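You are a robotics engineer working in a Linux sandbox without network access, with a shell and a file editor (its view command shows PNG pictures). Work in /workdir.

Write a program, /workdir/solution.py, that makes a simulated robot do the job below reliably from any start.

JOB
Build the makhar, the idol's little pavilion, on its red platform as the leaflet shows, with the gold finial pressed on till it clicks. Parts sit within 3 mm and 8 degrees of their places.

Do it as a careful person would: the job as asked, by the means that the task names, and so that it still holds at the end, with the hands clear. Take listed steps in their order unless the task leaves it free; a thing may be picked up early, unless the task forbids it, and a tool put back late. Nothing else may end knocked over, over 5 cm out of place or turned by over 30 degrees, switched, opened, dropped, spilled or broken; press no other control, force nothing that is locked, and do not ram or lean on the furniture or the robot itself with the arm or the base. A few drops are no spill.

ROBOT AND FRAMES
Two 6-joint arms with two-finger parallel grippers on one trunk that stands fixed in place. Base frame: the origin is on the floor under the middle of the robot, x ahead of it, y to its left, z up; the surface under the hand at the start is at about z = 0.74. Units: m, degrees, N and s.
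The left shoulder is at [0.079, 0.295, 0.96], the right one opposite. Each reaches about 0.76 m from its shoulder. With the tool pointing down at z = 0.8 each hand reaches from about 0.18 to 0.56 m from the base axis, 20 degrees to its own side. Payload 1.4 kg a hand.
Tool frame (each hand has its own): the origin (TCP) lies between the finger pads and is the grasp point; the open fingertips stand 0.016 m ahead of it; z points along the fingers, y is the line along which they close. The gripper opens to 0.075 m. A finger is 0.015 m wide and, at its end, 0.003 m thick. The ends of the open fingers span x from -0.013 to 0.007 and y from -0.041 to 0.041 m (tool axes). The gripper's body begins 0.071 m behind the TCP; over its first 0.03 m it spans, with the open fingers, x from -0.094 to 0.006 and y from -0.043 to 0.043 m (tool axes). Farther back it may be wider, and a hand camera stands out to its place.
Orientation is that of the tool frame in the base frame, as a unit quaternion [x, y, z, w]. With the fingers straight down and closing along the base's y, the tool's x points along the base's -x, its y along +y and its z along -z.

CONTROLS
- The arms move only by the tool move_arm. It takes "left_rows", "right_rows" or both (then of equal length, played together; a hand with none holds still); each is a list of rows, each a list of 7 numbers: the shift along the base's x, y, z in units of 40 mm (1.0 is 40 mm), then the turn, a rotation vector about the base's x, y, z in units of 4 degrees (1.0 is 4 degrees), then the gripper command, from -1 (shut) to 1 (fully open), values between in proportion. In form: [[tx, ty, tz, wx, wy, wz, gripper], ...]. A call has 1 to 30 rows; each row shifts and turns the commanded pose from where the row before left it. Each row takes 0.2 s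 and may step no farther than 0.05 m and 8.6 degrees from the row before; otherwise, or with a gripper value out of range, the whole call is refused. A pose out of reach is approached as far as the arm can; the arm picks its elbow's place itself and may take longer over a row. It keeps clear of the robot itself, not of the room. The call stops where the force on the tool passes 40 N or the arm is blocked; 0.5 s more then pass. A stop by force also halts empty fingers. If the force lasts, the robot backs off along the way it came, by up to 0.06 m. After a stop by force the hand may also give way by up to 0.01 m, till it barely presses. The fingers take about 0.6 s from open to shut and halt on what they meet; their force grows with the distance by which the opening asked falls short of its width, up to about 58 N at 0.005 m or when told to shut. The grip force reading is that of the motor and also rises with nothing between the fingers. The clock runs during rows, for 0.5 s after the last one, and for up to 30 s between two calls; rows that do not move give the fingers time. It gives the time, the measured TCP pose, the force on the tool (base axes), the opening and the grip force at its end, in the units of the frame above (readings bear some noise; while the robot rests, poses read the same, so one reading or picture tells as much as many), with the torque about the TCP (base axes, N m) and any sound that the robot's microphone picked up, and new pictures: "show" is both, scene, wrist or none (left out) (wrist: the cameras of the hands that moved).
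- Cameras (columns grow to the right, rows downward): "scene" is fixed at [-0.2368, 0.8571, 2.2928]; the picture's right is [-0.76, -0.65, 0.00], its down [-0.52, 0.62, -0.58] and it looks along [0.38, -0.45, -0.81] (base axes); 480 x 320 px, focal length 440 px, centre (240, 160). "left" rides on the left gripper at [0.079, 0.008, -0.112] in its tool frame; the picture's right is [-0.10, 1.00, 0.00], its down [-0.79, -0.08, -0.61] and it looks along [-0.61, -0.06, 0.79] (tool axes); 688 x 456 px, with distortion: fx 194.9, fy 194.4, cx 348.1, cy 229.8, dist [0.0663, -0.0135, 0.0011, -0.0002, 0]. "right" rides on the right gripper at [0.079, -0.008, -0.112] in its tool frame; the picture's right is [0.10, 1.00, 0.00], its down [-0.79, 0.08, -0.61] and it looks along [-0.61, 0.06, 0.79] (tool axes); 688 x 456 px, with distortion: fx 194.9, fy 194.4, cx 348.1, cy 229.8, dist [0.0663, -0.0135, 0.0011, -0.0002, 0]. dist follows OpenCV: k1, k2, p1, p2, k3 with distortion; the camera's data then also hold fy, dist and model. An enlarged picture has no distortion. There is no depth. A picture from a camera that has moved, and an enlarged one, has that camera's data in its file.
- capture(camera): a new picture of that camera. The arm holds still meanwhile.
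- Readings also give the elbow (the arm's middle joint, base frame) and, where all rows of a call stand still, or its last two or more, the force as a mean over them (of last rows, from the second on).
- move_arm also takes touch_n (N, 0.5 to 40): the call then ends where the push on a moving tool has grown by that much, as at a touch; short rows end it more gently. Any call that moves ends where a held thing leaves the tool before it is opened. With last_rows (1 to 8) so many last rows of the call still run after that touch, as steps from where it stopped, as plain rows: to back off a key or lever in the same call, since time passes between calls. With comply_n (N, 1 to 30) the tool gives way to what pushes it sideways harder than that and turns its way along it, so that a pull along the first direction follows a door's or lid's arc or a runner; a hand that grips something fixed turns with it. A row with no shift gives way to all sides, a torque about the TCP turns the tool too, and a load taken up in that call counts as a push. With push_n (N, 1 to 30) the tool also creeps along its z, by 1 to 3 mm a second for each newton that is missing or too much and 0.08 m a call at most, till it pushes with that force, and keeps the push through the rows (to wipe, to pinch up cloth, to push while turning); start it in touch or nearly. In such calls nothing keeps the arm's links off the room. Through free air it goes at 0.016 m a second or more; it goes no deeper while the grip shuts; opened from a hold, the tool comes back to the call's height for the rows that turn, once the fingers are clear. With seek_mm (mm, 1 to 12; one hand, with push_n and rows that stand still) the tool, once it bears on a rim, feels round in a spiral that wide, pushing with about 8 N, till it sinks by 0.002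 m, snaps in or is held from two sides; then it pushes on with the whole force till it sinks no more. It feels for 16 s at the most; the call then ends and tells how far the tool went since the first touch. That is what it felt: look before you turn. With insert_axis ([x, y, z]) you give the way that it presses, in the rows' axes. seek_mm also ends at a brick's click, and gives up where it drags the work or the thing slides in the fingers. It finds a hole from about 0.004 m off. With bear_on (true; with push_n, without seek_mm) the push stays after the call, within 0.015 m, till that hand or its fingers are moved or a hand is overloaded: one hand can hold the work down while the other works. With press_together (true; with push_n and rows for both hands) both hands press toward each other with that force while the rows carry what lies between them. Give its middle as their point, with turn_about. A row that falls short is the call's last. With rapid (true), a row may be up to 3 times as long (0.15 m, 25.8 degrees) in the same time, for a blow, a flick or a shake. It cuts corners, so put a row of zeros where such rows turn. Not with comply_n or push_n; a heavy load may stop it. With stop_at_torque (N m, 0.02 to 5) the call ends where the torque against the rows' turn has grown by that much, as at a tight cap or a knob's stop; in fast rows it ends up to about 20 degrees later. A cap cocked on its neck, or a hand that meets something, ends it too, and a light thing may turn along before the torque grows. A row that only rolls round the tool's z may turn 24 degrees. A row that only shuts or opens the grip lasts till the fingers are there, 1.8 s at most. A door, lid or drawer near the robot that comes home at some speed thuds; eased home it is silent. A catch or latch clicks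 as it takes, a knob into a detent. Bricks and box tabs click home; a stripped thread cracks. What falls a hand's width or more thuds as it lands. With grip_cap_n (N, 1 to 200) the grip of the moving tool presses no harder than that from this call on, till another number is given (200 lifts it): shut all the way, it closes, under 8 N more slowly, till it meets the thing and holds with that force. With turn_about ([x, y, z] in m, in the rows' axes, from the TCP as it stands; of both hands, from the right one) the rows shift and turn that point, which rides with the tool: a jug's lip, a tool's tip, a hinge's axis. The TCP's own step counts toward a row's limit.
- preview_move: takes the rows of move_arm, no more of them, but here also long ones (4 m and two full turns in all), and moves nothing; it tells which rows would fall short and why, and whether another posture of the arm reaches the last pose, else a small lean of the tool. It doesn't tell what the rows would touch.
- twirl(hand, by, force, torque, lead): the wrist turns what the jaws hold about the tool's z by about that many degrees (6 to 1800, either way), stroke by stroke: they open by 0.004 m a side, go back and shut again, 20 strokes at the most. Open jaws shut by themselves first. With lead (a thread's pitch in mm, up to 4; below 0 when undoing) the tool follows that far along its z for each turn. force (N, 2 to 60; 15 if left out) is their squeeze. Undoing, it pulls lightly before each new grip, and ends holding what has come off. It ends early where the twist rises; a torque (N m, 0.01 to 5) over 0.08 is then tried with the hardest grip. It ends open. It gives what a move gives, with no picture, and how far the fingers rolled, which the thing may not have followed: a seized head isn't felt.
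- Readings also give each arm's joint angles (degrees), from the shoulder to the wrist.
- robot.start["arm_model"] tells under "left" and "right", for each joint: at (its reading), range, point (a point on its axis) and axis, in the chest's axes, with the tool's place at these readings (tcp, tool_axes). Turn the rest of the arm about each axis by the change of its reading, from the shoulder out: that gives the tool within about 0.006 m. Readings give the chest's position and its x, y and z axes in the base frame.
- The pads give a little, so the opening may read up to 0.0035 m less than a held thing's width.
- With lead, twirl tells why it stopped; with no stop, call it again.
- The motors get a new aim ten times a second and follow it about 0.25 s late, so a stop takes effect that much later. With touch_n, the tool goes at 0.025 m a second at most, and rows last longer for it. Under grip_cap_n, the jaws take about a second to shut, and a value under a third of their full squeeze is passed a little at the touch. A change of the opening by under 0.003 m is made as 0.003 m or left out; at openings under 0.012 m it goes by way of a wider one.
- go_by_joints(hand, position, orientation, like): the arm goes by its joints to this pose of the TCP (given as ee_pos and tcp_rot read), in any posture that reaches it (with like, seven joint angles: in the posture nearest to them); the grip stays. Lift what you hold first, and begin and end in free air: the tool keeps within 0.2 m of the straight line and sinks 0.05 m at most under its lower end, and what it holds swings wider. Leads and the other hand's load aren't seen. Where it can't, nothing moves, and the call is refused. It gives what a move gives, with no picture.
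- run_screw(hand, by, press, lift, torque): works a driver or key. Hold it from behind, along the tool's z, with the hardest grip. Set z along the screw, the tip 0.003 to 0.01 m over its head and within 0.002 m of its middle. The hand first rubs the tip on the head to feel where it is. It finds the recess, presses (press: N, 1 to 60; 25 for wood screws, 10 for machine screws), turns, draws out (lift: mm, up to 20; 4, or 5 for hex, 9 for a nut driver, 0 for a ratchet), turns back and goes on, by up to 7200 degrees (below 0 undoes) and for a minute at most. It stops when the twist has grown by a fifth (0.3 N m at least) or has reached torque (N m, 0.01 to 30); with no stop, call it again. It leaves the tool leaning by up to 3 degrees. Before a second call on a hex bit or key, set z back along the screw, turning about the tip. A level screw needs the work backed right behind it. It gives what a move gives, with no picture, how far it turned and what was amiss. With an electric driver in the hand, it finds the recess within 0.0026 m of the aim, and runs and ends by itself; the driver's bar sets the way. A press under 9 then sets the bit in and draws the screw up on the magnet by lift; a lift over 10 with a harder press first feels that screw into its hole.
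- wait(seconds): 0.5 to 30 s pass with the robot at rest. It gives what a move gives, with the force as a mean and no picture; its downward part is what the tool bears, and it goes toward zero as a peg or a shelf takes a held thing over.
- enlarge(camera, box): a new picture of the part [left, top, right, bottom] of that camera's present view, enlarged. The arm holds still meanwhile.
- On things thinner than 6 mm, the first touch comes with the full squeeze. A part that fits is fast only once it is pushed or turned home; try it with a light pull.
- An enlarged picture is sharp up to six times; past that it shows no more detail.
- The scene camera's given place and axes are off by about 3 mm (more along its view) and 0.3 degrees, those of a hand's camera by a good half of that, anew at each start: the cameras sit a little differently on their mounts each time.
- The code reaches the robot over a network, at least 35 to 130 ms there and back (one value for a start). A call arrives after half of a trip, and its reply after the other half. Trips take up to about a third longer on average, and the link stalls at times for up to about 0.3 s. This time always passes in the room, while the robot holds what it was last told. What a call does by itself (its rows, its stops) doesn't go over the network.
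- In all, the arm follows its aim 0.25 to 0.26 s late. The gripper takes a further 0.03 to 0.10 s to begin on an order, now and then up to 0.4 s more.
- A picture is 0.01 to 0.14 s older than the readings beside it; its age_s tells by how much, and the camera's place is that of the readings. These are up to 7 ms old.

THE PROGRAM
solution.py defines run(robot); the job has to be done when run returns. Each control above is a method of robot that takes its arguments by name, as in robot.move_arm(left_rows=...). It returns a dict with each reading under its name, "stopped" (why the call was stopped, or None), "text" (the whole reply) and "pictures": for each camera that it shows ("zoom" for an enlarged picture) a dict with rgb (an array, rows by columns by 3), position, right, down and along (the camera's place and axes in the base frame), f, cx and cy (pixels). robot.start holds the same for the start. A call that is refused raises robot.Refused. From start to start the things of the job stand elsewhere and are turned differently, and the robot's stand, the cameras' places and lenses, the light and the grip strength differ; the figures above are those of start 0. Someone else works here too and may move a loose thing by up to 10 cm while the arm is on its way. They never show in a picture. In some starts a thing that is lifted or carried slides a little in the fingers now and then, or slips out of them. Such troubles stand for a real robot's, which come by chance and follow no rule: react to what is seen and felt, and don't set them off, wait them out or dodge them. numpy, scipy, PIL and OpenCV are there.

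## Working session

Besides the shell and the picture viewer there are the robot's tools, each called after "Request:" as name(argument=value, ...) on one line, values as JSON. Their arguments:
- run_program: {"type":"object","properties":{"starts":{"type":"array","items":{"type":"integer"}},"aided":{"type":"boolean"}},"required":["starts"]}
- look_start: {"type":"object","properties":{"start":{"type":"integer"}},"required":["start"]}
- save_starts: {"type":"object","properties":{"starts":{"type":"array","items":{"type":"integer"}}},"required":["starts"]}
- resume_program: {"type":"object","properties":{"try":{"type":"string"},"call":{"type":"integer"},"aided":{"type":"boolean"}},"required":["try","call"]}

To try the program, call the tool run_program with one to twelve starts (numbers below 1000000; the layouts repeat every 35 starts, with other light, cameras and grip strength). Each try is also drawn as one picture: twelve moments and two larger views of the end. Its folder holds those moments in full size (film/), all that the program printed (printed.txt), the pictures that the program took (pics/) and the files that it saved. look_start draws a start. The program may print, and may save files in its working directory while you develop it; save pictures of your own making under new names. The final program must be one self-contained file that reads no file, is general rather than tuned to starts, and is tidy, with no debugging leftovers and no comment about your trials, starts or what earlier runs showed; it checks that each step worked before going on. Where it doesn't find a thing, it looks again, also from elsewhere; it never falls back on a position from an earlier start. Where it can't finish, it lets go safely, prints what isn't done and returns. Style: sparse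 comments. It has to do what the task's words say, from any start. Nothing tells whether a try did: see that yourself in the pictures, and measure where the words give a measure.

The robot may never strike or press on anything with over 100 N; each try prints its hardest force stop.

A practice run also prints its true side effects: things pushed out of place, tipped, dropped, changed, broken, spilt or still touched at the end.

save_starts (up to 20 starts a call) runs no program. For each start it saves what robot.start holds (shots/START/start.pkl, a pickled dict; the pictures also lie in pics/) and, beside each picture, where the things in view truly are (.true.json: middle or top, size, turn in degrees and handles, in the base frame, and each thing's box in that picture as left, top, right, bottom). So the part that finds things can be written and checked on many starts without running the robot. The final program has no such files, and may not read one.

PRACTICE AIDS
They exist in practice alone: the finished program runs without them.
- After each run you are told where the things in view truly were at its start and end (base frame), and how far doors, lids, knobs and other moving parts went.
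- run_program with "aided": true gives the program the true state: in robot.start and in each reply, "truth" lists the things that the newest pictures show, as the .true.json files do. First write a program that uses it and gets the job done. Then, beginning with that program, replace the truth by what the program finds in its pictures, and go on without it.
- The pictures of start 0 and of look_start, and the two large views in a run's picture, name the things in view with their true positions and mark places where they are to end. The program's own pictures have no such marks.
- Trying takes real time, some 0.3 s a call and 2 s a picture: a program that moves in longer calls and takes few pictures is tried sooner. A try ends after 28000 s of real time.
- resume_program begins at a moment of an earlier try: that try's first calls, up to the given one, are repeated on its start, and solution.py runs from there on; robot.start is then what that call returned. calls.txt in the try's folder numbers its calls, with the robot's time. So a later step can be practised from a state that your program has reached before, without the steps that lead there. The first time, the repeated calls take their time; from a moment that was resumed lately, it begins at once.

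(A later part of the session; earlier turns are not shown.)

```bash
cd /workdir; wc -l src/*.py; ls exp tools
```

```text
   194 src/arms.py
   326 src/eyes.py
   374 src/job.py
   104 src/kin.py
   154 src/plans.py
   296 src/reach.py
   292 src/shapes.py
   249 src/sight.py
   286 src/world.py
  2275 total
exp:
__pycache__
devrun.py
draw.py
fit1.py
fit2.py
fit3.py
fit4.py
fit5.py
fitjaw.py
fitshape.py
kept.py
lay0.pkl
lay10.pkl
lay12.pkl
lay15.pkl
lay19.pkl
lay20.pkl
lay25.pkl
lay31.pkl
lay32.pkl
lay5.pkl
lay6.pkl
lay9.pkl
m1.py
m2.py
m3.py
old
plan_off.py
pnp.py
probe.py
rect.py
replay.py
replay1.py
replay2.py
servo1.py
servo2.py
servo3.py
servo4.py
sheet.py
sim2.py
simple.py
sol_dev.py
survey_off.py
tourlib.py

tools:
ed.py
log.sh
mont.py
show.py
show2.py
sum.py
top0.py
```

```bash
cd /workdir; cat src/kin.py src/shapes.py
```

```text
import numpy as np
from scipy.spatial.transform import Rotation

rad, deg = np.radians, np.degrees
X, Y, UP = np.eye(3)
norm = np.linalg.norm
HANDS = ("left", "right")


def unit(v):
    v = np.asarray(v, float)
    return v / np.maximum(np.linalg.norm(v, axis=-1, keepdims=True), 1e-12)


def rotation(w):
    return Rotation.from_rotvec(w).as_matrix()


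def rotvec(R):
    return Rotation.from_matrix(R).as_rotvec()


def pose(p=(0, 0, 0), R=None, yaw=0.0):
    R = rotation(np.multiply.outer(yaw, UP)) if R is None else R
    T = np.zeros(np.broadcast_shapes(np.shape(p)[:-1], R.shape[:-2]) + (4, 4))
    T[..., :3, :3], T[..., :3, 3], T[..., 3, 3] = R, p, 1
    return T


def turn(axis, degrees):
    return pose(R=rotation(np.multiply.outer(rad(degrees), axis)))


def inv(T):
    return pose(-T[:3, :3].T @ T[:3, 3], T[:3, :3].T)


def apply(T, points):
    return np.asarray(points, float) @ T[:3, :3].T + T[:3, 3]


def shifted(T, d):
    return pose(T[..., :3, 3] + d, T[..., :3, :3])


def tool_pose(p, yaw, lean):
    """Fingers down, heading `yaw`, tips swung forward by `lean` about the closing line."""
    return pose(p, yaw=yaw) @ turn(Y, 180 - deg(lean))


def ramp(v, a, b):
    return np.clip((v - a) / (b - a), 0, 1)


def grid(*axes):
    return [a.ravel() for a in np.meshgrid(*axes, indexing="ij")]


SHOULDER, UPPER, FORE, FORE_BEND, WRIST, HAND, CRANK = 0.02, 0.264, 0.2523, rad(13.76), 0.0739, 0.1667, 0.044
LOW = rad([-120, -88, 14, -88, -88, -118])
HIGH = rad([120, 118, 175, 88, 88, 118])
BASE = {"left": np.array([0.0598, 0.3001, 0.96]), "right": np.array([0.0598, -0.2999, 0.96])}


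def frames(base, q):
    """Elbow, wrist centres, tool position and tool axes for rows of joint angles."""
    q = np.asarray(q, float)
    out = np.stack([np.cos(q[..., 0]), np.sin(q[..., 0]), 0 * q[..., 0]], -1)
    side = np.cross(UP, out)

    def ray(a):
        return np.sin(a)[..., None] * out + np.cos(a)[..., None] * UP

    pitch = q[..., 1] + q[..., 2] + q[..., 3]
    elbow = base + SHOULDER * out + UPPER * ray(q[..., 1])
    wrist = elbow + FORE * ray(q[..., 1] + q[..., 2] - FORE_BEND)
    hub = wrist + WRIST * ray(pitch)
    z = np.cos(q[..., 4:5]) * ray(pitch) + np.sin(q[..., 4:5]) * side
    x0 = ray(pitch + np.pi / 2)
    x = np.cos(q[..., 5:6]) * x0 + np.sin(q[..., 5:6]) * np.cross(z, x0)
    return elbow, wrist, hub, hub + HAND * z + CRANK * x, np.stack([x, np.cross(z, x), z], -1)


def forward(base, q):
    p, R = frames(base, q)[3:]
    return pose(p, R)


def joints(base, T, stretch=False):
    """Joint angles for tool poses. Where the arm is too short they are NaN, or those of the stretched arm."""
    x, z = T[..., :3, 0], T[..., :3, 2]
    hub = T[..., :3, 3] - HAND * z - CRANK * x - base
    turn = np.arctan2(hub[..., 1], hub[..., 0])
    out = np.stack([np.cos(turn), np.sin(turn), 0 * turn], -1)
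    pitch = np.arctan2((z * out).sum(-1), z[..., 2]) % (2 * np.pi)
    swing = np.arcsin(np.clip((z * np.cross(UP, out)).sum(-1), -1, 1))
    r = np.hypot(hub[..., 0], hub[..., 1]) - WRIST * np.sin(pitch) - SHOULDER
    h = hub[..., 2] - WRIST * np.cos(pitch)
    c = (r * r + h * h - UPPER ** 2 - FORE ** 2) / (2 * UPPER * FORE)
    bend = np.where((abs(c) < 1) | stretch, np.arccos(np.clip(c, -1, 0.999)), np.nan)
    lift = np.arctan2(r, h) - np.arctan2(FORE * np.sin(bend), UPPER + FORE * np.cos(bend))
    x0 = np.cos(pitch)[..., None] * out - np.sin(pitch)[..., None] * UP
    roll = np.arctan2((x * np.cross(z, x0)).sum(-1), (x * x0).sum(-1))
    return np.stack([turn, lift, bend + FORE_BEND, pitch - lift - bend - FORE_BEND, swing, roll], -1)
from kin import *
from functools import cached_property, lru_cache
from scipy.spatial import ConvexHull

RED, ORANGE, YELLOW, GOLD, GREEN, CREAM, WOOD, HOLE, BLACK, WARM, ANY = range(11)
MM = 0.001
TABLE = 0.74
FIXTURES = ("platform", "rack", "board", "leaflet")


def box(x, y, z, at=(0, 0)):
    """Corners of a box with half sizes x and y that spans the heights z."""
    return np.array([[at[0] + a * x, at[1] + b * y, c] for a in (-1, 1) for b in (-1, 1) for c in z], float)


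def plate(outline, half):
    return np.array([[x, s * half, z] for x, z in outline for s in (-1, 1)], float)


def spokes(n):
    a = np.arange(n) * 2 * np.pi / n
    return np.stack([np.cos(a), np.sin(a), 0 * a], 1)


def columns(n, *parts):
    return np.hstack([np.broadcast_to(p, (n, np.shape(p)[-1] if np.ndim(p) else 1)) for p in parts])


class Solid:
    def __init__(self, points, paint, inset=0.0):
        self.points, self.paint = np.asarray(points, float) * MM, paint
        hull = ConvexHull(self.points)
        self.planes = np.unique(hull.equations.round(6), axis=0) + [0, 0, 0, inset * MM]
        self.lo, self.hi, self.volume = self.points.min(0), self.points.max(0), hull.volume
        cones = self.points[hull.simplices] - self.points[0]
        self.middle = self.points[0] + np.average(cones.sum(1) / 4, 0, abs(np.linalg.det(cones)))


class Shape:
    """Convex solids and the edges a camera can see on them. Sizes are given in mm."""

    def __init__(self, name, paint, step=2.0):
        self.name, self.paint, self.step = name, paint, step
        self.solids = []
        self.ridges = np.zeros((0, 14))  # point, tangent, two face normals, bevel, paint
        self.marks = np.zeros((0, 11))  # point, face normal, outward, paint inside, paint outside
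        self.flanks = np.zeros((0, 5))  # radius, height, normal, paint

    def block(self, points, paint, bevel=0.0, seen=True):
        self.solids.append(Solid(points, paint, 0.35 * bevel))
        hull = ConvexHull(points)
        for i, j in [(i, j) for i, row in enumerate(hull.neighbors) for j in row if i < j and seen]:
            a, b = hull.equations[[i, j], :3]
            if a @ b < 0.9999:
                p, q = points[np.intersect1d(hull.simplices[i], hull.simplices[j])]
                line = self.along(p, q) - bevel * (a + b) / (1 + a @ b)
                self.ridges = np.vstack([self.ridges, columns(len(line), line * MM, unit(q - p), a, b, bevel * MM, paint)])
        return self

    def along(self, p, q):
        n = max(1, round(norm(q - p) / self.step))
        return p + (q - p) * ((np.arange(n) + 0.5) / n)[:, None]

    def circle(self, r):
        return spokes(max(20, round(2 * np.pi * r / self.step)))

    def lathe(self, profile, paint, bands=()):
        """A convex turned piece; bands are painted (from, to, paint) stretches."""
        profile = np.array(profile, float)
        self.solids.append(Solid(np.vstack([r * spokes(10) + z * UP for r, z in profile]), paint))
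        normals = np.vstack([[0, -1], unit(np.diff(profile, axis=0))[:, ::-1] * [1, -1], [0, 1]])

        def paint_at(z):
            return WARM if any(lo - 1 <= z <= hi + 1 for lo, hi, _ in bands) else paint

        for k, (r, z) in enumerate(profile):
            out = self.circle(r)
            a, b = (n[0] * out + n[1] * UP for n in normals[k:k + 2])
            self.ridges = np.vstack([self.ridges, columns(len(out), (r * out + z * UP) * MM, np.cross(UP, out), a, b, 0, paint_at(z))])
            if k:
                rows = [[*(p * MM), *normals[k], paint_at(p[1])] for p in self.along(profile[k - 1], profile[k])]
                self.flanks = np.vstack([self.flanks, rows])
        for lo, hi, band in bands:
            for z, way in ((lo, -1), (hi, 1)):
                if profile[0, 1] < z < profile[-1, 1]:
                    r = np.interp(z, profile[:, 1], profile[:, 0])
                    out = self.circle(r)
                    self.mark(r * out + z * UP, out, way * UP, band, paint)
        return self

    def mark(self, points, normal, outward, inside, outside):
        self.marks = np.vstack([self.marks, columns(len(points), points * MM, normal, outward, inside, outside)])

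    def ring(self, centre, r, inside, outside, normal=UP):
        out = self.circle(r) if r > 2 else spokes(6)
        self.mark(centre + r * out, normal, out, inside, outside)
        return self

    def patch(self, corners, normal, inside, outside, closed=True):
        for p, q in zip(corners, np.roll(corners, -1, 0) if closed else corners[1:]):
            out = unit(np.cross(q - p, normal))
            self.mark(self.along(p, q), normal, out * np.sign(out @ (p - corners.mean(0))), inside, outside)
        return self

    def slot(self, x, y, centre, outside, normal=UP):
        return self.patch(centre + np.array([[x, y, 0], [-x, y, 0], [-x, -y, 0], [x, -y, 0]]), normal, HOLE, outside)

    def done(self, round_=False):
        self.round = round_
        self.corners = np.vstack([s.points for s in self.solids])
        self.lo, self.hi = self.corners.min(0), self.corners.max(0)
        self.centre = (self.lo + self.hi) / 2
        self.radius = norm(self.corners - self.centre, axis=1).max()
        main = [s for s in self.solids if s.paint == self.paint]
        self.middle = np.average([s.middle for s in main], 0, [s.volume for s in main])
        self.area = ConvexHull(np.vstack([s.points for s in main])).area / 4
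        return self

    @cached_property
    def rests(self):
        """The likeliest poses in which it lies still on the plane z = 0, its middle over the origin."""
        hull, faces = ConvexHull(self.corners), {}
        for plane, (a, b, c) in zip(hull.equations, self.corners[hull.simplices]):
            up, height = -plane[:3], -plane @ [*self.middle, 1]
            if (hull.equations @ [*(self.middle - height * up), 1]).max() < 1e-6 and up[2] < 0.99 and self.name not in FIXTURES:
                up = [np.hypot(*up[:2]), 0, up[2]] if self.round else abs(up) * [1, 1, np.sign(up[2])]
                key = tuple(np.round([*up, height * (1 + 0.05 * up[0] * self.round)], 4))
                faces[key] = faces.get(key, 0) + norm(np.cross(b - a, c - a)) / height ** 2
        poses = [pose(-self.middle * [1, 1, 0] - self.lo[2] * UP)]
        for *up, height in sorted(faces, key=faces.get)[-3:]:
            poses.append(pose(height * UP, Rotation.align_vectors([UP], [up])[0].as_matrix()) @ pose(-self.middle))
        return poses

    def edges(self, eye):
        """Edge samples seen from `eye`: point, tangent, outward direction, paints inside and outside."""
        g = self.ridges
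        view = unit(eye - g[:, :3])
        a, b = (view * g[:, 6:9]).sum(1), (view * g[:, 9:12]).sum(1)
        facing = abs(np.where(a[:, None] > 0, g[:, 6:8], g[:, 9:11])) > 0.99
        studs = (g[:, 12] > 0) & (np.maximum(a, b) < facing @ ([0.2, 0.2] if self.name == "platform" else [0, 0.13]))
        g, view = g[(a * b < 0) & ~studs], view[(a * b < 0) & ~studs]
        out = unit(np.cross(g[:, 3:6], view))
        out *= np.sign((out * (g[:, 6:9] + g[:, 9:12])).sum(1, keepdims=True))
        rows = [columns(len(g), g[:, :3] + g[:, 12:13] * out, g[:, 3:6], out, g[:, 13:], ANY)]
        m = self.marks[(unit(eye - self.marks[:, :3]) * self.marks[:, 3:6]).sum(1) > 0.3]
        rows.append(np.hstack([m[:, :3], np.cross(m[:, 3:6], m[:, 6:9]), m[:, 6:]]))
        r, z, nr, nz, paint = self.flanks.T
        c = (nr * r + nz * (z - eye[2])) / (nr * max(np.hypot(eye[0], eye[1]), 1e-6))
        r, z, nr, nz, paint, c = (v[abs(c) < 0.97, None] for v in (r, z, nr, nz, paint, c))
        for way in (-1, 1):
            angle = np.arctan2(eye[1], eye[0]) + way * np.arccos(c)
            out = np.hstack([np.cos(angle), np.sin(angle), 0 * angle])
            rows.append(columns(len(r), r * out + z * UP, nr * UP - nz * out, nr * out + nz * UP, paint, ANY))
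        return np.vstack(rows)


POSTS = [(x, y) for y in (55, -55) for x in (-78, 78)]
DECK, PEG_AT = 28, (0, 5)


def make_platform():
    s = Shape("platform", RED, 3).block(box(102, 79.5, (0, DECK)), RED, 2.0)
    for x, y in POSTS:
        s.ring((x, y, DECK), 10.5, YELLOW, RED).ring((x, y, DECK), 7.3, RED, YELLOW)
    s.slot(54.4, 3.3, (0, 55, DECK), RED).slot(3.3, 32.4, (-78, 0, DECK), RED).slot(3.3, 32.4, (78, 0, DECK), RED)
    s.step = 1.5
    return s.block(np.vstack([box(5, 5, (DECK, DECK + 7), PEG_AT), box(3.2, 3.2, [DECK + 10], PEG_AT)]), WOOD).done()


def make_seat():
    s = Shape("seat", YELLOW).block(box(26, 26, (0, 18)), YELLOW, 3.0).slot(5.5, 5.5, (0, 0, 0), YELLOW, -UP)
    for out in spokes(12):
        s.ring(16 * out + 18.2 * UP, 1.4, RED, YELLOW, 0.5 * UP)
    return s.done()


def make_panel():
    top = [(54 * np.cos(a), 75 + 45 * np.sin(a)) for a in np.linspace(0, np.pi, 13)]
    return Shape("back panel", GREEN, 3).block(plate([(-54, 0), (54, 0)] + top, 3), GREEN, 1.0).done()


def make_railing():
    outline = [(s * x, z) for x, z in ((32, 0), (32, 46), (20, 54)) for s in (-1, 1)]
    return Shape("railing", GREEN).block(plate(outline, 3), GREEN, 1.0).done()


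def make_pillar():
    s = Shape("pillar", CREAM)
    s.lathe([(4.2, -16.8), (6, -13.7), (6, 0)], CREAM)
    s.lathe([(13.1, 0), (13.1, 7.7), (8.5, 16.8)], CREAM, [(0, 7, YELLOW)])
    s.lathe([(8.5, 16.8), (8.5, 130.6)], CREAM, [(21.3, 26.1, RED), (71.8, 76.6, RED), (120, 124.9, RED)])
    s.lathe([(8.5, 130.6), (12, 142.7), (12, 150)], CREAM, [(143, 149, YELLOW)])
    return s.lathe([(3.5, 150), (3.5, 190), (1.2, 195)], WOOD).done(True)


def make_bar(name, paint, half, hole):
    s = Shape(name, paint, 3).block(box(half, 11, (0, 12)), paint, 1.5)
    for x in (-hole, hole):
        s.ring((x, 0, 12), 4, HOLE, paint).ring((x, 0, 0), 4, HOLE, paint, -UP)
    return s


def make_arch():
    s = make_bar("arch", ORANGE, 92, 78)
    curve = [(62, -41), (52, -41), (45, -30), (31, -18), (19, -12.3), (0, -3.5)]
    for (x0, z0), (x1, z1) in zip(curve, curve[1:]):
        for way in (-1, 1):
            s.block(plate([(way * x0, z0), (way * x1, z1), (way * x0, 1), (way * x1, 1)], 2.5), ORANGE)
    return s.done()


def make_roof():
    s = Shape("roof", RED, 4).block(box(102, 79, (0, 6)), RED, 1.5)
    for x, y in POSTS:
        s.ring((x, y, 6), 4, HOLE, RED).ring((x, y, 0), 4, HOLE, RED, -UP)
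    s.step = 2
    return s.lathe([(25, 6), (25, 26)], YELLOW).lathe([(4, 26), (4, 81), (2.5, 84)], WOOD).done()


def make_dome(name, paint, profile, bore, through=False, bands=()):
    s = Shape(name, paint, 1.2).lathe(profile, paint, bands).ring((0, 0, 0), bore, HOLE, paint, -UP)
    return s.ring((0, 0, profile[-1][1]), bore, HOLE, paint) if through else s


RACK_PLACES = ([("pillar", 137, y, 30, 0) for y in (120, 40, -40, -120)]
               + [("arch", x, 45, 58, 90) for x in (20, 76)] + [("beam", x, 50, 20, 90) for x in (-139, -85)]
               + [("railing", -35, y, 12, 90) for y in (100, 0)] + [("back panel", 10, -110, 12, 0)])


def make_rack():
    s = Shape("rack", WOOD, 6).block(box(165, 150, (0, 12)), WOOD, 1.5)
    for name, x, y, z, _ in RACK_PLACES:
        stands = {"pillar": [(17, 17, z, 0)], "arch": [(10, 10, z, 78), (10, 10, z, -78), (3, 3, z + 7, 78), (3, 3, z + 7, -78)],
                  "beam": [(15, 5, z + 3, 35), (15, 5, z + 3, -35)], "railing": [(9, 38, z + 12, 0)], "back panel": [(60, 9, z + 12, 0)]}
        for a, b, top, off in stands[name]:
            s.block(box(a, b, (12, top), (x, y + off)), WOOD, seen=False)
    return s.done()


def make_leaflet():
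    slope = turn(X, 60)

    def on_sheet(points, out=0.0):
        return apply(slope, [(x, y, out) for x, y in points])

    sheet = on_sheet([(x, y) for x in (-211, 211) for y in (0, 299)])
    plan = [(78, 12), (165, 12), (165, 79), (78, 79)]
    s = Shape("leaflet", RED, 5).block(np.vstack([sheet, sheet * [1, 1, 0]]), CREAM, seen=False)
    s.block(np.vstack([on_sheet(plan), on_sheet(plan, 0.2)]), RED, seen=False)
    for drawing in (plan, [(-197, 210), (-197, 217), (-174, 233), (-126, 219), (-126, 212), (-146, 196)],
                    [(-120, 182), (-120, 214), (-41, 216), (-41, 182)], [(41, 95), (41, 118), (62, 127), (200, 104), (200, 95)]):
        s.patch(on_sheet(drawing, 0.2), slope[:3, 2], RED, CREAM)
    return s.done()


SHAPES = {s.name: s for s in (
    make_platform(), make_seat(), make_panel(), make_railing(), make_pillar(), make_arch(), make_roof(), make_rack(),
    make_leaflet(), make_bar("beam", RED, 68, 55).done(),
    make_dome("corner dome", GOLD, [(11, 0), (12, 2.5), (12, 12.7), (9, 20.8), (2.9, 26)], 3.8, bands=[(3, 6, RED)])
    .lathe([(2.9, 26), (1, 32)], GOLD).done(True),
    make_dome("orange dome", ORANGE, [(26.8, 0), (29, 2), (29, 11.8), (25, 18.9), (17.3, 24)], 4.4, True).done(True),
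    make_dome("green dome", GREEN, [(17, 0), (19, 1.9), (19, 11.8), (16.4, 16.9), (11.4, 22)], 4.4, True).done(True),
    make_dome("finial", GOLD, [(9, 0), (11, 3.4), (11, 15), (5, 21)], 4.4).lathe([(5, 21), (6, 26), (0.9, 38)], GOLD).done(True),
    Shape("board", WOOD, 6).block(box(165, 150, (0, 12)), WOOD, 1.5).done())}


def make_finger(way):
    cuts = [(16.7, -7, 6.3, 2.7), (-11, -29, 7, 7.3), (-38, -60, 8, 17.3), (-52, -93, 8, 23), (-74, -93, 8, 23)]
    s = Shape("finger", BLACK)
    for pair in zip(cuts, cuts[1:]):
        s.block(np.array([[x, way * y, z] for z, *xs, t in pair for x in xs for y in (-0.8, t + 0.8)]), BLACK, seen=False)
    return s.done()


def make_jaws():
    """The outline that the open fingertips show to their own camera."""
    s = Shape("jaws", BLACK, 1).block(box(1, 1, (0, 1)), BLACK, seen=False)
    for way in (-1, 1):
        line = np.array([(-26, 0, -8.9), (-6, 0, 16), (5.6, 0, 16), (5.6, 2.7, 16), (6, 7.3, -11.3), (6.4, 11.3, -22)])
        s.patch((line + [0, 37.5, 0]) * [1, way, 1], unit([79, -38 * way, -120]), BLACK, ANY, closed=False)
    return s.done()


JAWS = make_jaws()
FINGERS = {way: make_finger(way) for way in (-1, 1)}
PALM = (Shape("palm", BLACK).block(box(52, 44, (-101, -63), (-44, 0)), BLACK, seen=False)
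        .block(np.vstack([31 * spokes(8) + [-44, 0, z] for z in (-101, -270)]), BLACK, seen=False).done())
STALK = (Shape("stalk", BLACK).block(box(45, 8, (-130, -114), (30, 0)), BLACK, seen=False)
         .block(box(19, 22, (-141, -103), (87, 0)), BLACK, seen=False).done())
TRUNK = Shape("trunk", BLACK).block(box(172, 445, (785, 880)), BLACK, seen=False).block(box(100, 110, (0, 1700), (-100, 0)), BLACK, seen=False)
for foot in BASE.values():
    TRUNK.block(np.vstack([foot / MM + 66 * spokes(8) + z * UP for z in (-90, 40)]), BLACK, seen=False).done()
```

```bash
cd /workdir; cat src/job.py
```

```text
from plans import *


def drawn_back(T, distance=FAR):
    return shifted(T, -distance * T[:3, 2])


def aligned(shape, T, like):
    """The pose T, turned by the symmetry that brings it nearest to `like`."""
    if shape.round:
        x = like[:3, 0] @ T[:3, :3]
        return T @ pose(yaw=np.arctan2(x[1], x[0]))
    turned = T @ symmetries(shape)
    return turned[(turned[:, :3, :3] * like[:3, :3]).sum((1, 2)).argmax()]


def offset(shape, T, wanted):
    """How far a pose is from the wanted one, in mm and degrees."""
    d = difference(wanted, wanted[:3, 3], aligned(shape, T, wanted))
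    return np.array([norm(d[:3]) / MM, deg(norm(d[3:]))])


class Builder:
    def __init__(self, robot):
        self.world = World()
        self.arms = Arms(robot, self.world)
        self.eyes, self.planner = Eyes(self.arms), Planner(self.arms)
        self.hands = list(self.world.hands.values())
        self.goals = [Goal(name, at, *rest) for name, places, *rest in STEPS for at in places]

    @property
    def platform(self):
        for body in self.world.named("platform"):
            return body
        raise Trouble("the platform wasn't found")

    @property
    def clicked(self):
        return "snap" in self.arms.heard or "click" in self.arms.heard

    def goals_for(self, name):
        return [goal for goal in self.goals if goal.name == name]

    def guides(self, goal):
        """The bodies that a part goes on to, and where it meets them in the platform's frame."""
        if goal.local[2, 3] < 0.1:
            return [(self.platform, np.zeros(3))]
        if goal.local[2, 3] > 0.22:
            return [(g.part, g.local[:3, 3]) for g in self.goals_for("roof")]
        return [(g.part, g.local[:3, 3]) for g in self.goals_for("pillar")
                if (abs(apply(inv(goal.local), g.local[:3, 3])) < SHAPES[goal.name].hi)[:2].all()]

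    def seat(self, goal):
        """Where a part belongs, given how its pins really stand."""
        T, height = self.platform.T, goal.local[2, 3] + goal.depth
        lean = [apply(body.T, (height - foot[2]) * UP) - apply(T, [*foot[:2], height]) for body, foot in self.guides(goal)]
        return shifted(T @ goal.local, np.mean(lean, 0) * [1, 1, 0])

    def sits(self, part, goal):
        return not part.misses and (offset(part.shape, part.T, self.seat(goal)) < (3 + goal.proud / MM, 7)).all()

    def pick(self, part, move):
        hand, arms, world = self.world.hands[move.hand], self.arms, self.world
        grasp, giver = inv(move.T) @ move.tool, part.parent if part.parent in self.hands else None

        def target():
            return aligned(part.shape, part.T, move.T) @ grasp

        note("PICK", part.name, hand.name, move.site.kind, move.tool[:3, 3], "lean %.0f" % deg(np.arccos(-move.tool[2, 2])), "grasp", grasp[:3, 3] / MM, grasp[:3, 2])  # dev
        hand.jaw = move.opening
        arms.go(hand, drawn_back(target()), target())
        try:
            for distance in (0.018, 0):
                if self.eyes.look(hand, part) is False and not giver:
                    raise Trouble(f"the {part.name} isn't where it was")
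                if part.parent is None:
                    world.rest(part)
                if not giver and (offset(part.shape, part.T, move.T) > (9, 15)).any():
                    raise Trouble(f"the {part.name} has moved")
                arms.step(hand, drawn_back(target(), distance))
            arms.settle(hand, target(), (1.3, 1.5), tries=3)
            if arms.miss(hand, target()).max() > 0.004:
                raise Trouble(f"the fingers don't get round the {part.name}")
            arms.grip(hand, 0)
            note("WIDTH %.1f for %.1f" % (hand.width / MM, move.width / MM))  # dev
            if not -0.005 < hand.width - move.width < 0.003 or hand.width < 0.003:
                raise Trouble(f"the grip on the {part.name} failed")
        except Trouble:
            world.shake(part, 2)
            self.back_off(hand, move.opening)
            raise
        T = aligned(part.shape, part.T, move.T)
        world.clamp(part, hand, apply(T, move.contact), T[:3, :3] @ move.axis)
        if giver:
            giver.load = None
            self.back_off(giver, giver.width + 0.014)
        elif move.site.rise:
            arms.slide(hand, shifted(hand.T, move.site.rise * UP))
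        world.shake(part, 0.7)
        self.eyes.look(hand, part)
        note("HELD", offset(part.shape, part.local, inv(grasp)), "width %.1f" % (hand.width / MM))  # dev

    def back_off(self, hand, opening):
        self.arms.grip(hand, min(opening, OPEN))
        self.arms.slide(hand, drawn_back(hand.T, self.arms.room_behind(hand)))

    def let_go(self, hand, parent=None):
        self.arms.relax(hand)
        part, hand.load = hand.load, None
        self.world.attach(part, parent)
        self.world.loosen(part, loose(1.5, 3))
        self.back_off(hand, hand.width + 0.014)

    def lower(self, hand, tool_at, height, forces=(2.5,)):
        """Goes down from a height till the part bears. Returns how far that was above the pose `tool_at(0)`."""
        def above():
            return hand.T[2, 3] - tool_at(0)[2, 3]

        while height > 0:
            height = min(above(), height - 0.016 if height > 0.021 else 0.004 if height > 0.009 else -0.001)
            self.arms.step(hand, tool_at(height), touching=True)
            for force in forces:
                if above() > max(height + 0.004 * (height > 0), 0.0006 * force - MM):
                    self.arms.bear(hand, tool_at(above() - MM), force, 0.5)
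            if above() > height + 0.005:
                break
        return above()

    def put_down(self, hand, move):
        part = hand.load

        def tool_at(height):
            return shifted(aligned(part.shape, move.T, move.tool @ part.local), height * UP) @ inv(part.local)

        note("DOWN", part.name, hand.name, move.T[:3, 3], move.T[:3, 2])  # dev
        self.arms.go(hand, tool_at(move.site.rise), move.tool, drawn_back(move.tool))
        self.world.shake(part, 0.5)
        for body in (self.platform, part):
            self.eyes.look(hand, body)
        self.lower(hand, tool_at, move.site.rise)
        self.let_go(hand)
        self.eyes.look(hand, part)
        self.world.rest(part)

    def post_observer(self, hand, bodies, tools, unlike=()):
        """Brings the other hand's camera to where it can watch this hand work at some poses."""
        observer, now = self.world.other(hand), hand.T
        hand.T = tools[0]
        swept = self.arms.balls(hand, np.array([*tools, now])) + [0, 0, 0, 0.009]
        T = self.eyes.viewpoint(observer, bodies, 30, [hand.camera[:3, 3], *unlike], keep_off=swept)[1]
        hand.T = now
        note("OBSERVER", None if T is None else T[:3, 3])  # dev
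        self.eyes.visit(observer, T)

    def watch(self, hand, bodies):
        for watcher in (hand, self.world.other(hand)):
            for body in bodies:
                self.eyes.look(watcher, body)
        if self.platform.doubtful:
            raise Trouble("the platform isn't where it was")

    def insert(self, hand, goal, move):
        part, arms, world = hand.load, self.arms, self.world
        guides, tried = [body for body, _ in self.guides(goal)], []

        def tool_at(height):
            T = aligned(part.shape, self.seat(goal), move.tool @ part.local)
            return shifted(T, height * self.platform.T[:3, 2]) @ inv(part.local)

        note("INSERT", part.name, hand.name, goal.local[:3, 3], "lean %.0f" % deg(np.arccos(-move.tool[2, 2])), deg(joints(hand.root, move.tool)))  # dev
        tools = [tool_at(goal.depth + 0.005), tool_at(goal.depth + 0.04), tool_at(0), drawn_back(tool_at(0))]
        self.post_observer(hand, [part] + guides, tools)
        if self.eyes.look(world.other(hand), self.platform) is False:
            raise Trouble("the platform isn't where it was")
        arms.go(hand, tool_at(goal.depth + 0.018))
        for attempt in range(6):
            if attempt % 2 == 0:
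                self.post_observer(hand, [part] + guides, tools, tried)
                tried.append(world.other(hand).camera[:3, 3])
            world.shake(part, 0.5)
            self.watch(hand, guides + [part])
            if norm(rotvec(tool_at(0)[:3, :3].T @ move.tool[:3, :3])) > rad(8):
                raise Trouble(f"the {part.name} has turned in the fingers")
            try:
                if self.enter(hand, goal, guides, tool_at):
                    break
            except Trouble:
                arms.slide(hand, tool_at(goal.depth + 0.01), touching=True)
                raise
            arms.slide(hand, tool_at(goal.depth + 0.004), touching=True)
        else:
            raise Trouble(f"the {part.name} won't go in")
        note("SEATED", difference(hand.T, part.T[:3, 3], tool_at(0)) * np.repeat([-1000, -57.3], 3))  # dev
        self.let_go(hand, self.platform)
        self.verify(hand, part, goal)

    def enter(self, hand, goal, guides, tool_at):
        """Lines the held part up over its place and lets it down. Returns whether it went all the way."""
        part, arms = hand.load, self.arms
        ends = [way * 0.85 * part.shape.hi[0] * (not part.shape.round and part.name != "seat") * X for way in (-1, 1)]

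        def above():
            return part.T[2, 3] - self.seat(goal)[2, 3]

        far = arms.miss(hand, tool_at(goal.depth + 0.004)).max() > 0.008
        arms.settle(hand, tool_at(goal.depth + 0.004), (goal.slack, 1.8), apply(part.local, ends))
        if far:
            self.watch(hand, guides[:2] + [part])
            arms.settle(hand, tool_at(goal.depth + 0.004), (goal.slack, 1.8), apply(part.local, ends))
        note("HOVER", difference(hand.T, part.T[:3, 3], tool_at(goal.depth)) * np.repeat([-1000, -57.3], 3), "sd", np.sqrt(np.diag(self.world.spread(part, guides[0], part.T[:3, 3])))[:3] / MM)  # dev
        arms.heard = ""
        arms.step(hand, tool_at(goal.depth - 0.006), touching=True)
        for force in (2.5, 5) if len(guides) == 1 else (2.5,):
            if above() > goal.depth - 0.0045:
                arms.bear(hand, tool_at(above() - MM), force, 0.6)
        note("ENTRY", difference(hand.T, part.T[:3, 3], tool_at(goal.depth)) * np.repeat([-1000, -57.3], 3))  # dev
        if above() < goal.depth - 0.0045:
            self.lower(hand, tool_at, above(), (2.5, 5))
        if above() >= 0.003 + goal.proud: note("BLOCKED %.1f of %.1f" % (above() / MM, goal.depth / MM))  # dev
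        return above() < 0.003 + goal.proud

    def verify(self, hand, part, goal):
        """Checks that a part that was let go sits in its place, if need be from more sides."""
        goal.part, part.placed = None, False
        self.watch(hand, [self.platform, part])
        for _ in range(2):
            if not self.sits(part, goal):
                self.world.shake(part, 1.5)
                watcher = self.eyes.approach(part, 25)
                for body in dict.fromkeys([self.platform, *dict(self.guides(goal)), part]):
                    self.eyes.look(watcher, body)
        note("PLACED", part.name, offset(part.shape, part.local, goal.local), difference(goal.local, goal.local[:3, 3], aligned(part.shape, part.local, goal.local)) * np.repeat([1000, 57.3], 3), part.misses)  # dev
        if not self.sits(part, goal) and not (goal.proud and self.clicked):
            raise Trouble(f"the {part.name} doesn't sit right")
        goal.part, part.placed = part, True

    def take_hold(self, goal, pressing=False):
        move = self.planner.regrip(goal.part, pressing)
        if move is None:
            raise Trouble(f"the {goal.name} is out of reach")
        self.world.hands[move.hand].shunned.append(move.tool)
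        self.pick(goal.part, move)
        return self.world.hands[move.hand]

    def tool_for(self, goal):
        return aligned(goal.part.shape, self.seat(goal), goal.part.T) @ inv(goal.part.local)

    def press(self, goal):
        """Takes a new hold of the finial and presses it down, harder and harder, till it clicks."""
        hand = self.take_hold(goal, pressing=True)
        self.checkpoint("press", hand)  # dev
        try:
            for force in range(6, 33, 4):
                if not self.clicked and self.arms.miss(hand, self.tool_for(goal))[0] < 0.008:
                    self.arms.bear(hand, self.tool_for(goal), force)
        finally:
            note("CLICK", self.clicked)  # dev
            self.let_go(hand, self.platform)
        self.verify(hand, goal.part, goal)

    def straighten(self, goal):
        """Stands a panel upright that leans in its slot."""
        self.world.loosen(goal.part, loose(0.3, [3, 0, 0]), goal.part.T)
        self.eyes.confirm(self.eyes.approach(goal.part, 50), [self.platform, goal.part])
        for _ in range(2):
            note("LEAN", offset(goal.part.shape, goal.part.T, self.seat(goal)))  # dev
            if offset(goal.part.shape, goal.part.T, self.seat(goal))[1] < 2.4:
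                return
            hand = self.take_hold(goal)
            try:
                self.watch(hand, [self.platform, goal.part])
                self.arms.settle(hand, self.tool_for(goal), (0.7, 3), touching=True)
            finally:
                self.let_go(hand, self.platform)
            self.verify(hand, goal.part, goal)

    def checkpoint(self, *words):  # dev
        pass  # dev

    def advance(self, goal, patience):
        """Takes the next step towards filling a goal."""
        target = self.planner.target(goal, self.platform.T)
        hand = next((h for h in self.hands if h.load), None)
        if hand:
            part, move = hand.load, self.planner.from_hand(hand, target, patience)
        else:
            parts = [b for b in self.world.named(goal.name) if not b.placed and not b.misses]
            parts = [b for b in parts if self.platform in self.world.under(b.centre)] or parts
            plans = [(*self.planner.from_rest(part, target), part) for part in parts]
            _, move, part = min(plans, key=lambda plan: plan[0], default=(0, None, None))
            note("PLAN", goal.name, [round(float(p[0]), 1) for p in plans])  # dev
        if move is None:
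            raise Trouble(f"no {goal.name} can be brought to its place")
        try:
            if not hand:
                self.pick(part, move)
            elif move.site.kind == "air":
                self.arms.go(hand, move.site.giver[1])
                self.pick(part, move)
            elif move.site.kind == "table":
                self.put_down(hand, move)
            else:
                self.insert(hand, goal, move)
        except Trouble:
            self.world.hands[move.hand].shunned.append(move.tool)
            raise

    def recover(self, name):
        """Brings what is known up to date after a step has failed."""
        world = self.world
        for hand in filter(self.arms.dropped, self.hands):
            part, hand.load = hand.load, None
            fall = part.centre[2] - world.ground(part.centre, part) - 0.02
            world.put(part, shifted(part.T, -fall * UP), loose(5, 5))
            part.misses, part.views = 1, []
        for body in world.named("platform", name):
            if (body.misses or body.hits < 2) and not body.doubtful and not body.placed:
                self.eyes.look(self.eyes.approach(body), body)
        self.eyes.take_stock("platform", name)

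    def attempt(self, name, action, *arguments):
        try:
            action(*arguments)
        except Trouble as trouble:
            note("TROUBLE", trouble)  # dev
            self.recover(name)

    def fill(self, goal):
        if goal.part is None: self.checkpoint(goal.name)  # dev
        for hand in self.hands:
            hand.shunned = []
        for k in range(12):
            if goal.part is None:
                self.attempt(goal.name, self.advance, goal, 0.4 * k)
            elif goal.proud and not self.clicked:
                self.attempt(goal.name, self.press, goal)
            else:
                return
        raise Trouble(f"the {goal.name} " + ("didn't click" if goal.part else "couldn't be put in place"))

    def build(self):
        if not self.world.bodies: self.eyes.take_stock(*KIT)  # dev
        # final: self.eyes.take_stock(*KIT)
        for name, *_ in STEPS:
            if all(g.part for g in self.goals_for(name)) and name != "finial": continue  # dev
            side = -1 if name in [place[0] for place in RACK_PLACES] else 1
            for goal in sorted(self.goals_for(name), key=lambda g: (self.platform.T @ g.local)[:2, 3] @ [-1, 0.3 * side]):
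                self.fill(goal)
            for panel in self.goals_for("back panel") * (name in ("railing", "pillar")):
                self.attempt(panel.name, self.straighten, panel)
                self.fill(panel)

    def leave(self):
        """Puts down what is still held and takes the hands away."""
        for hand in self.hands:
            with suppress(Trouble):
                move = hand.load and self.planner.aside(hand)
                if move:
                    self.put_down(hand, move)
        for hand in self.hands * 2:
            with suppress(Trouble):
                self.arms.park(hand)

    def run(self):
        try:
            self.build()
        except Trouble as trouble:
            print(f"Not finished: {trouble}. Not in place: {[goal.name for goal in self.goals if not goal.part]}")
        finally:
            self.leave()


def run(robot):
    Builder(robot).run()
```

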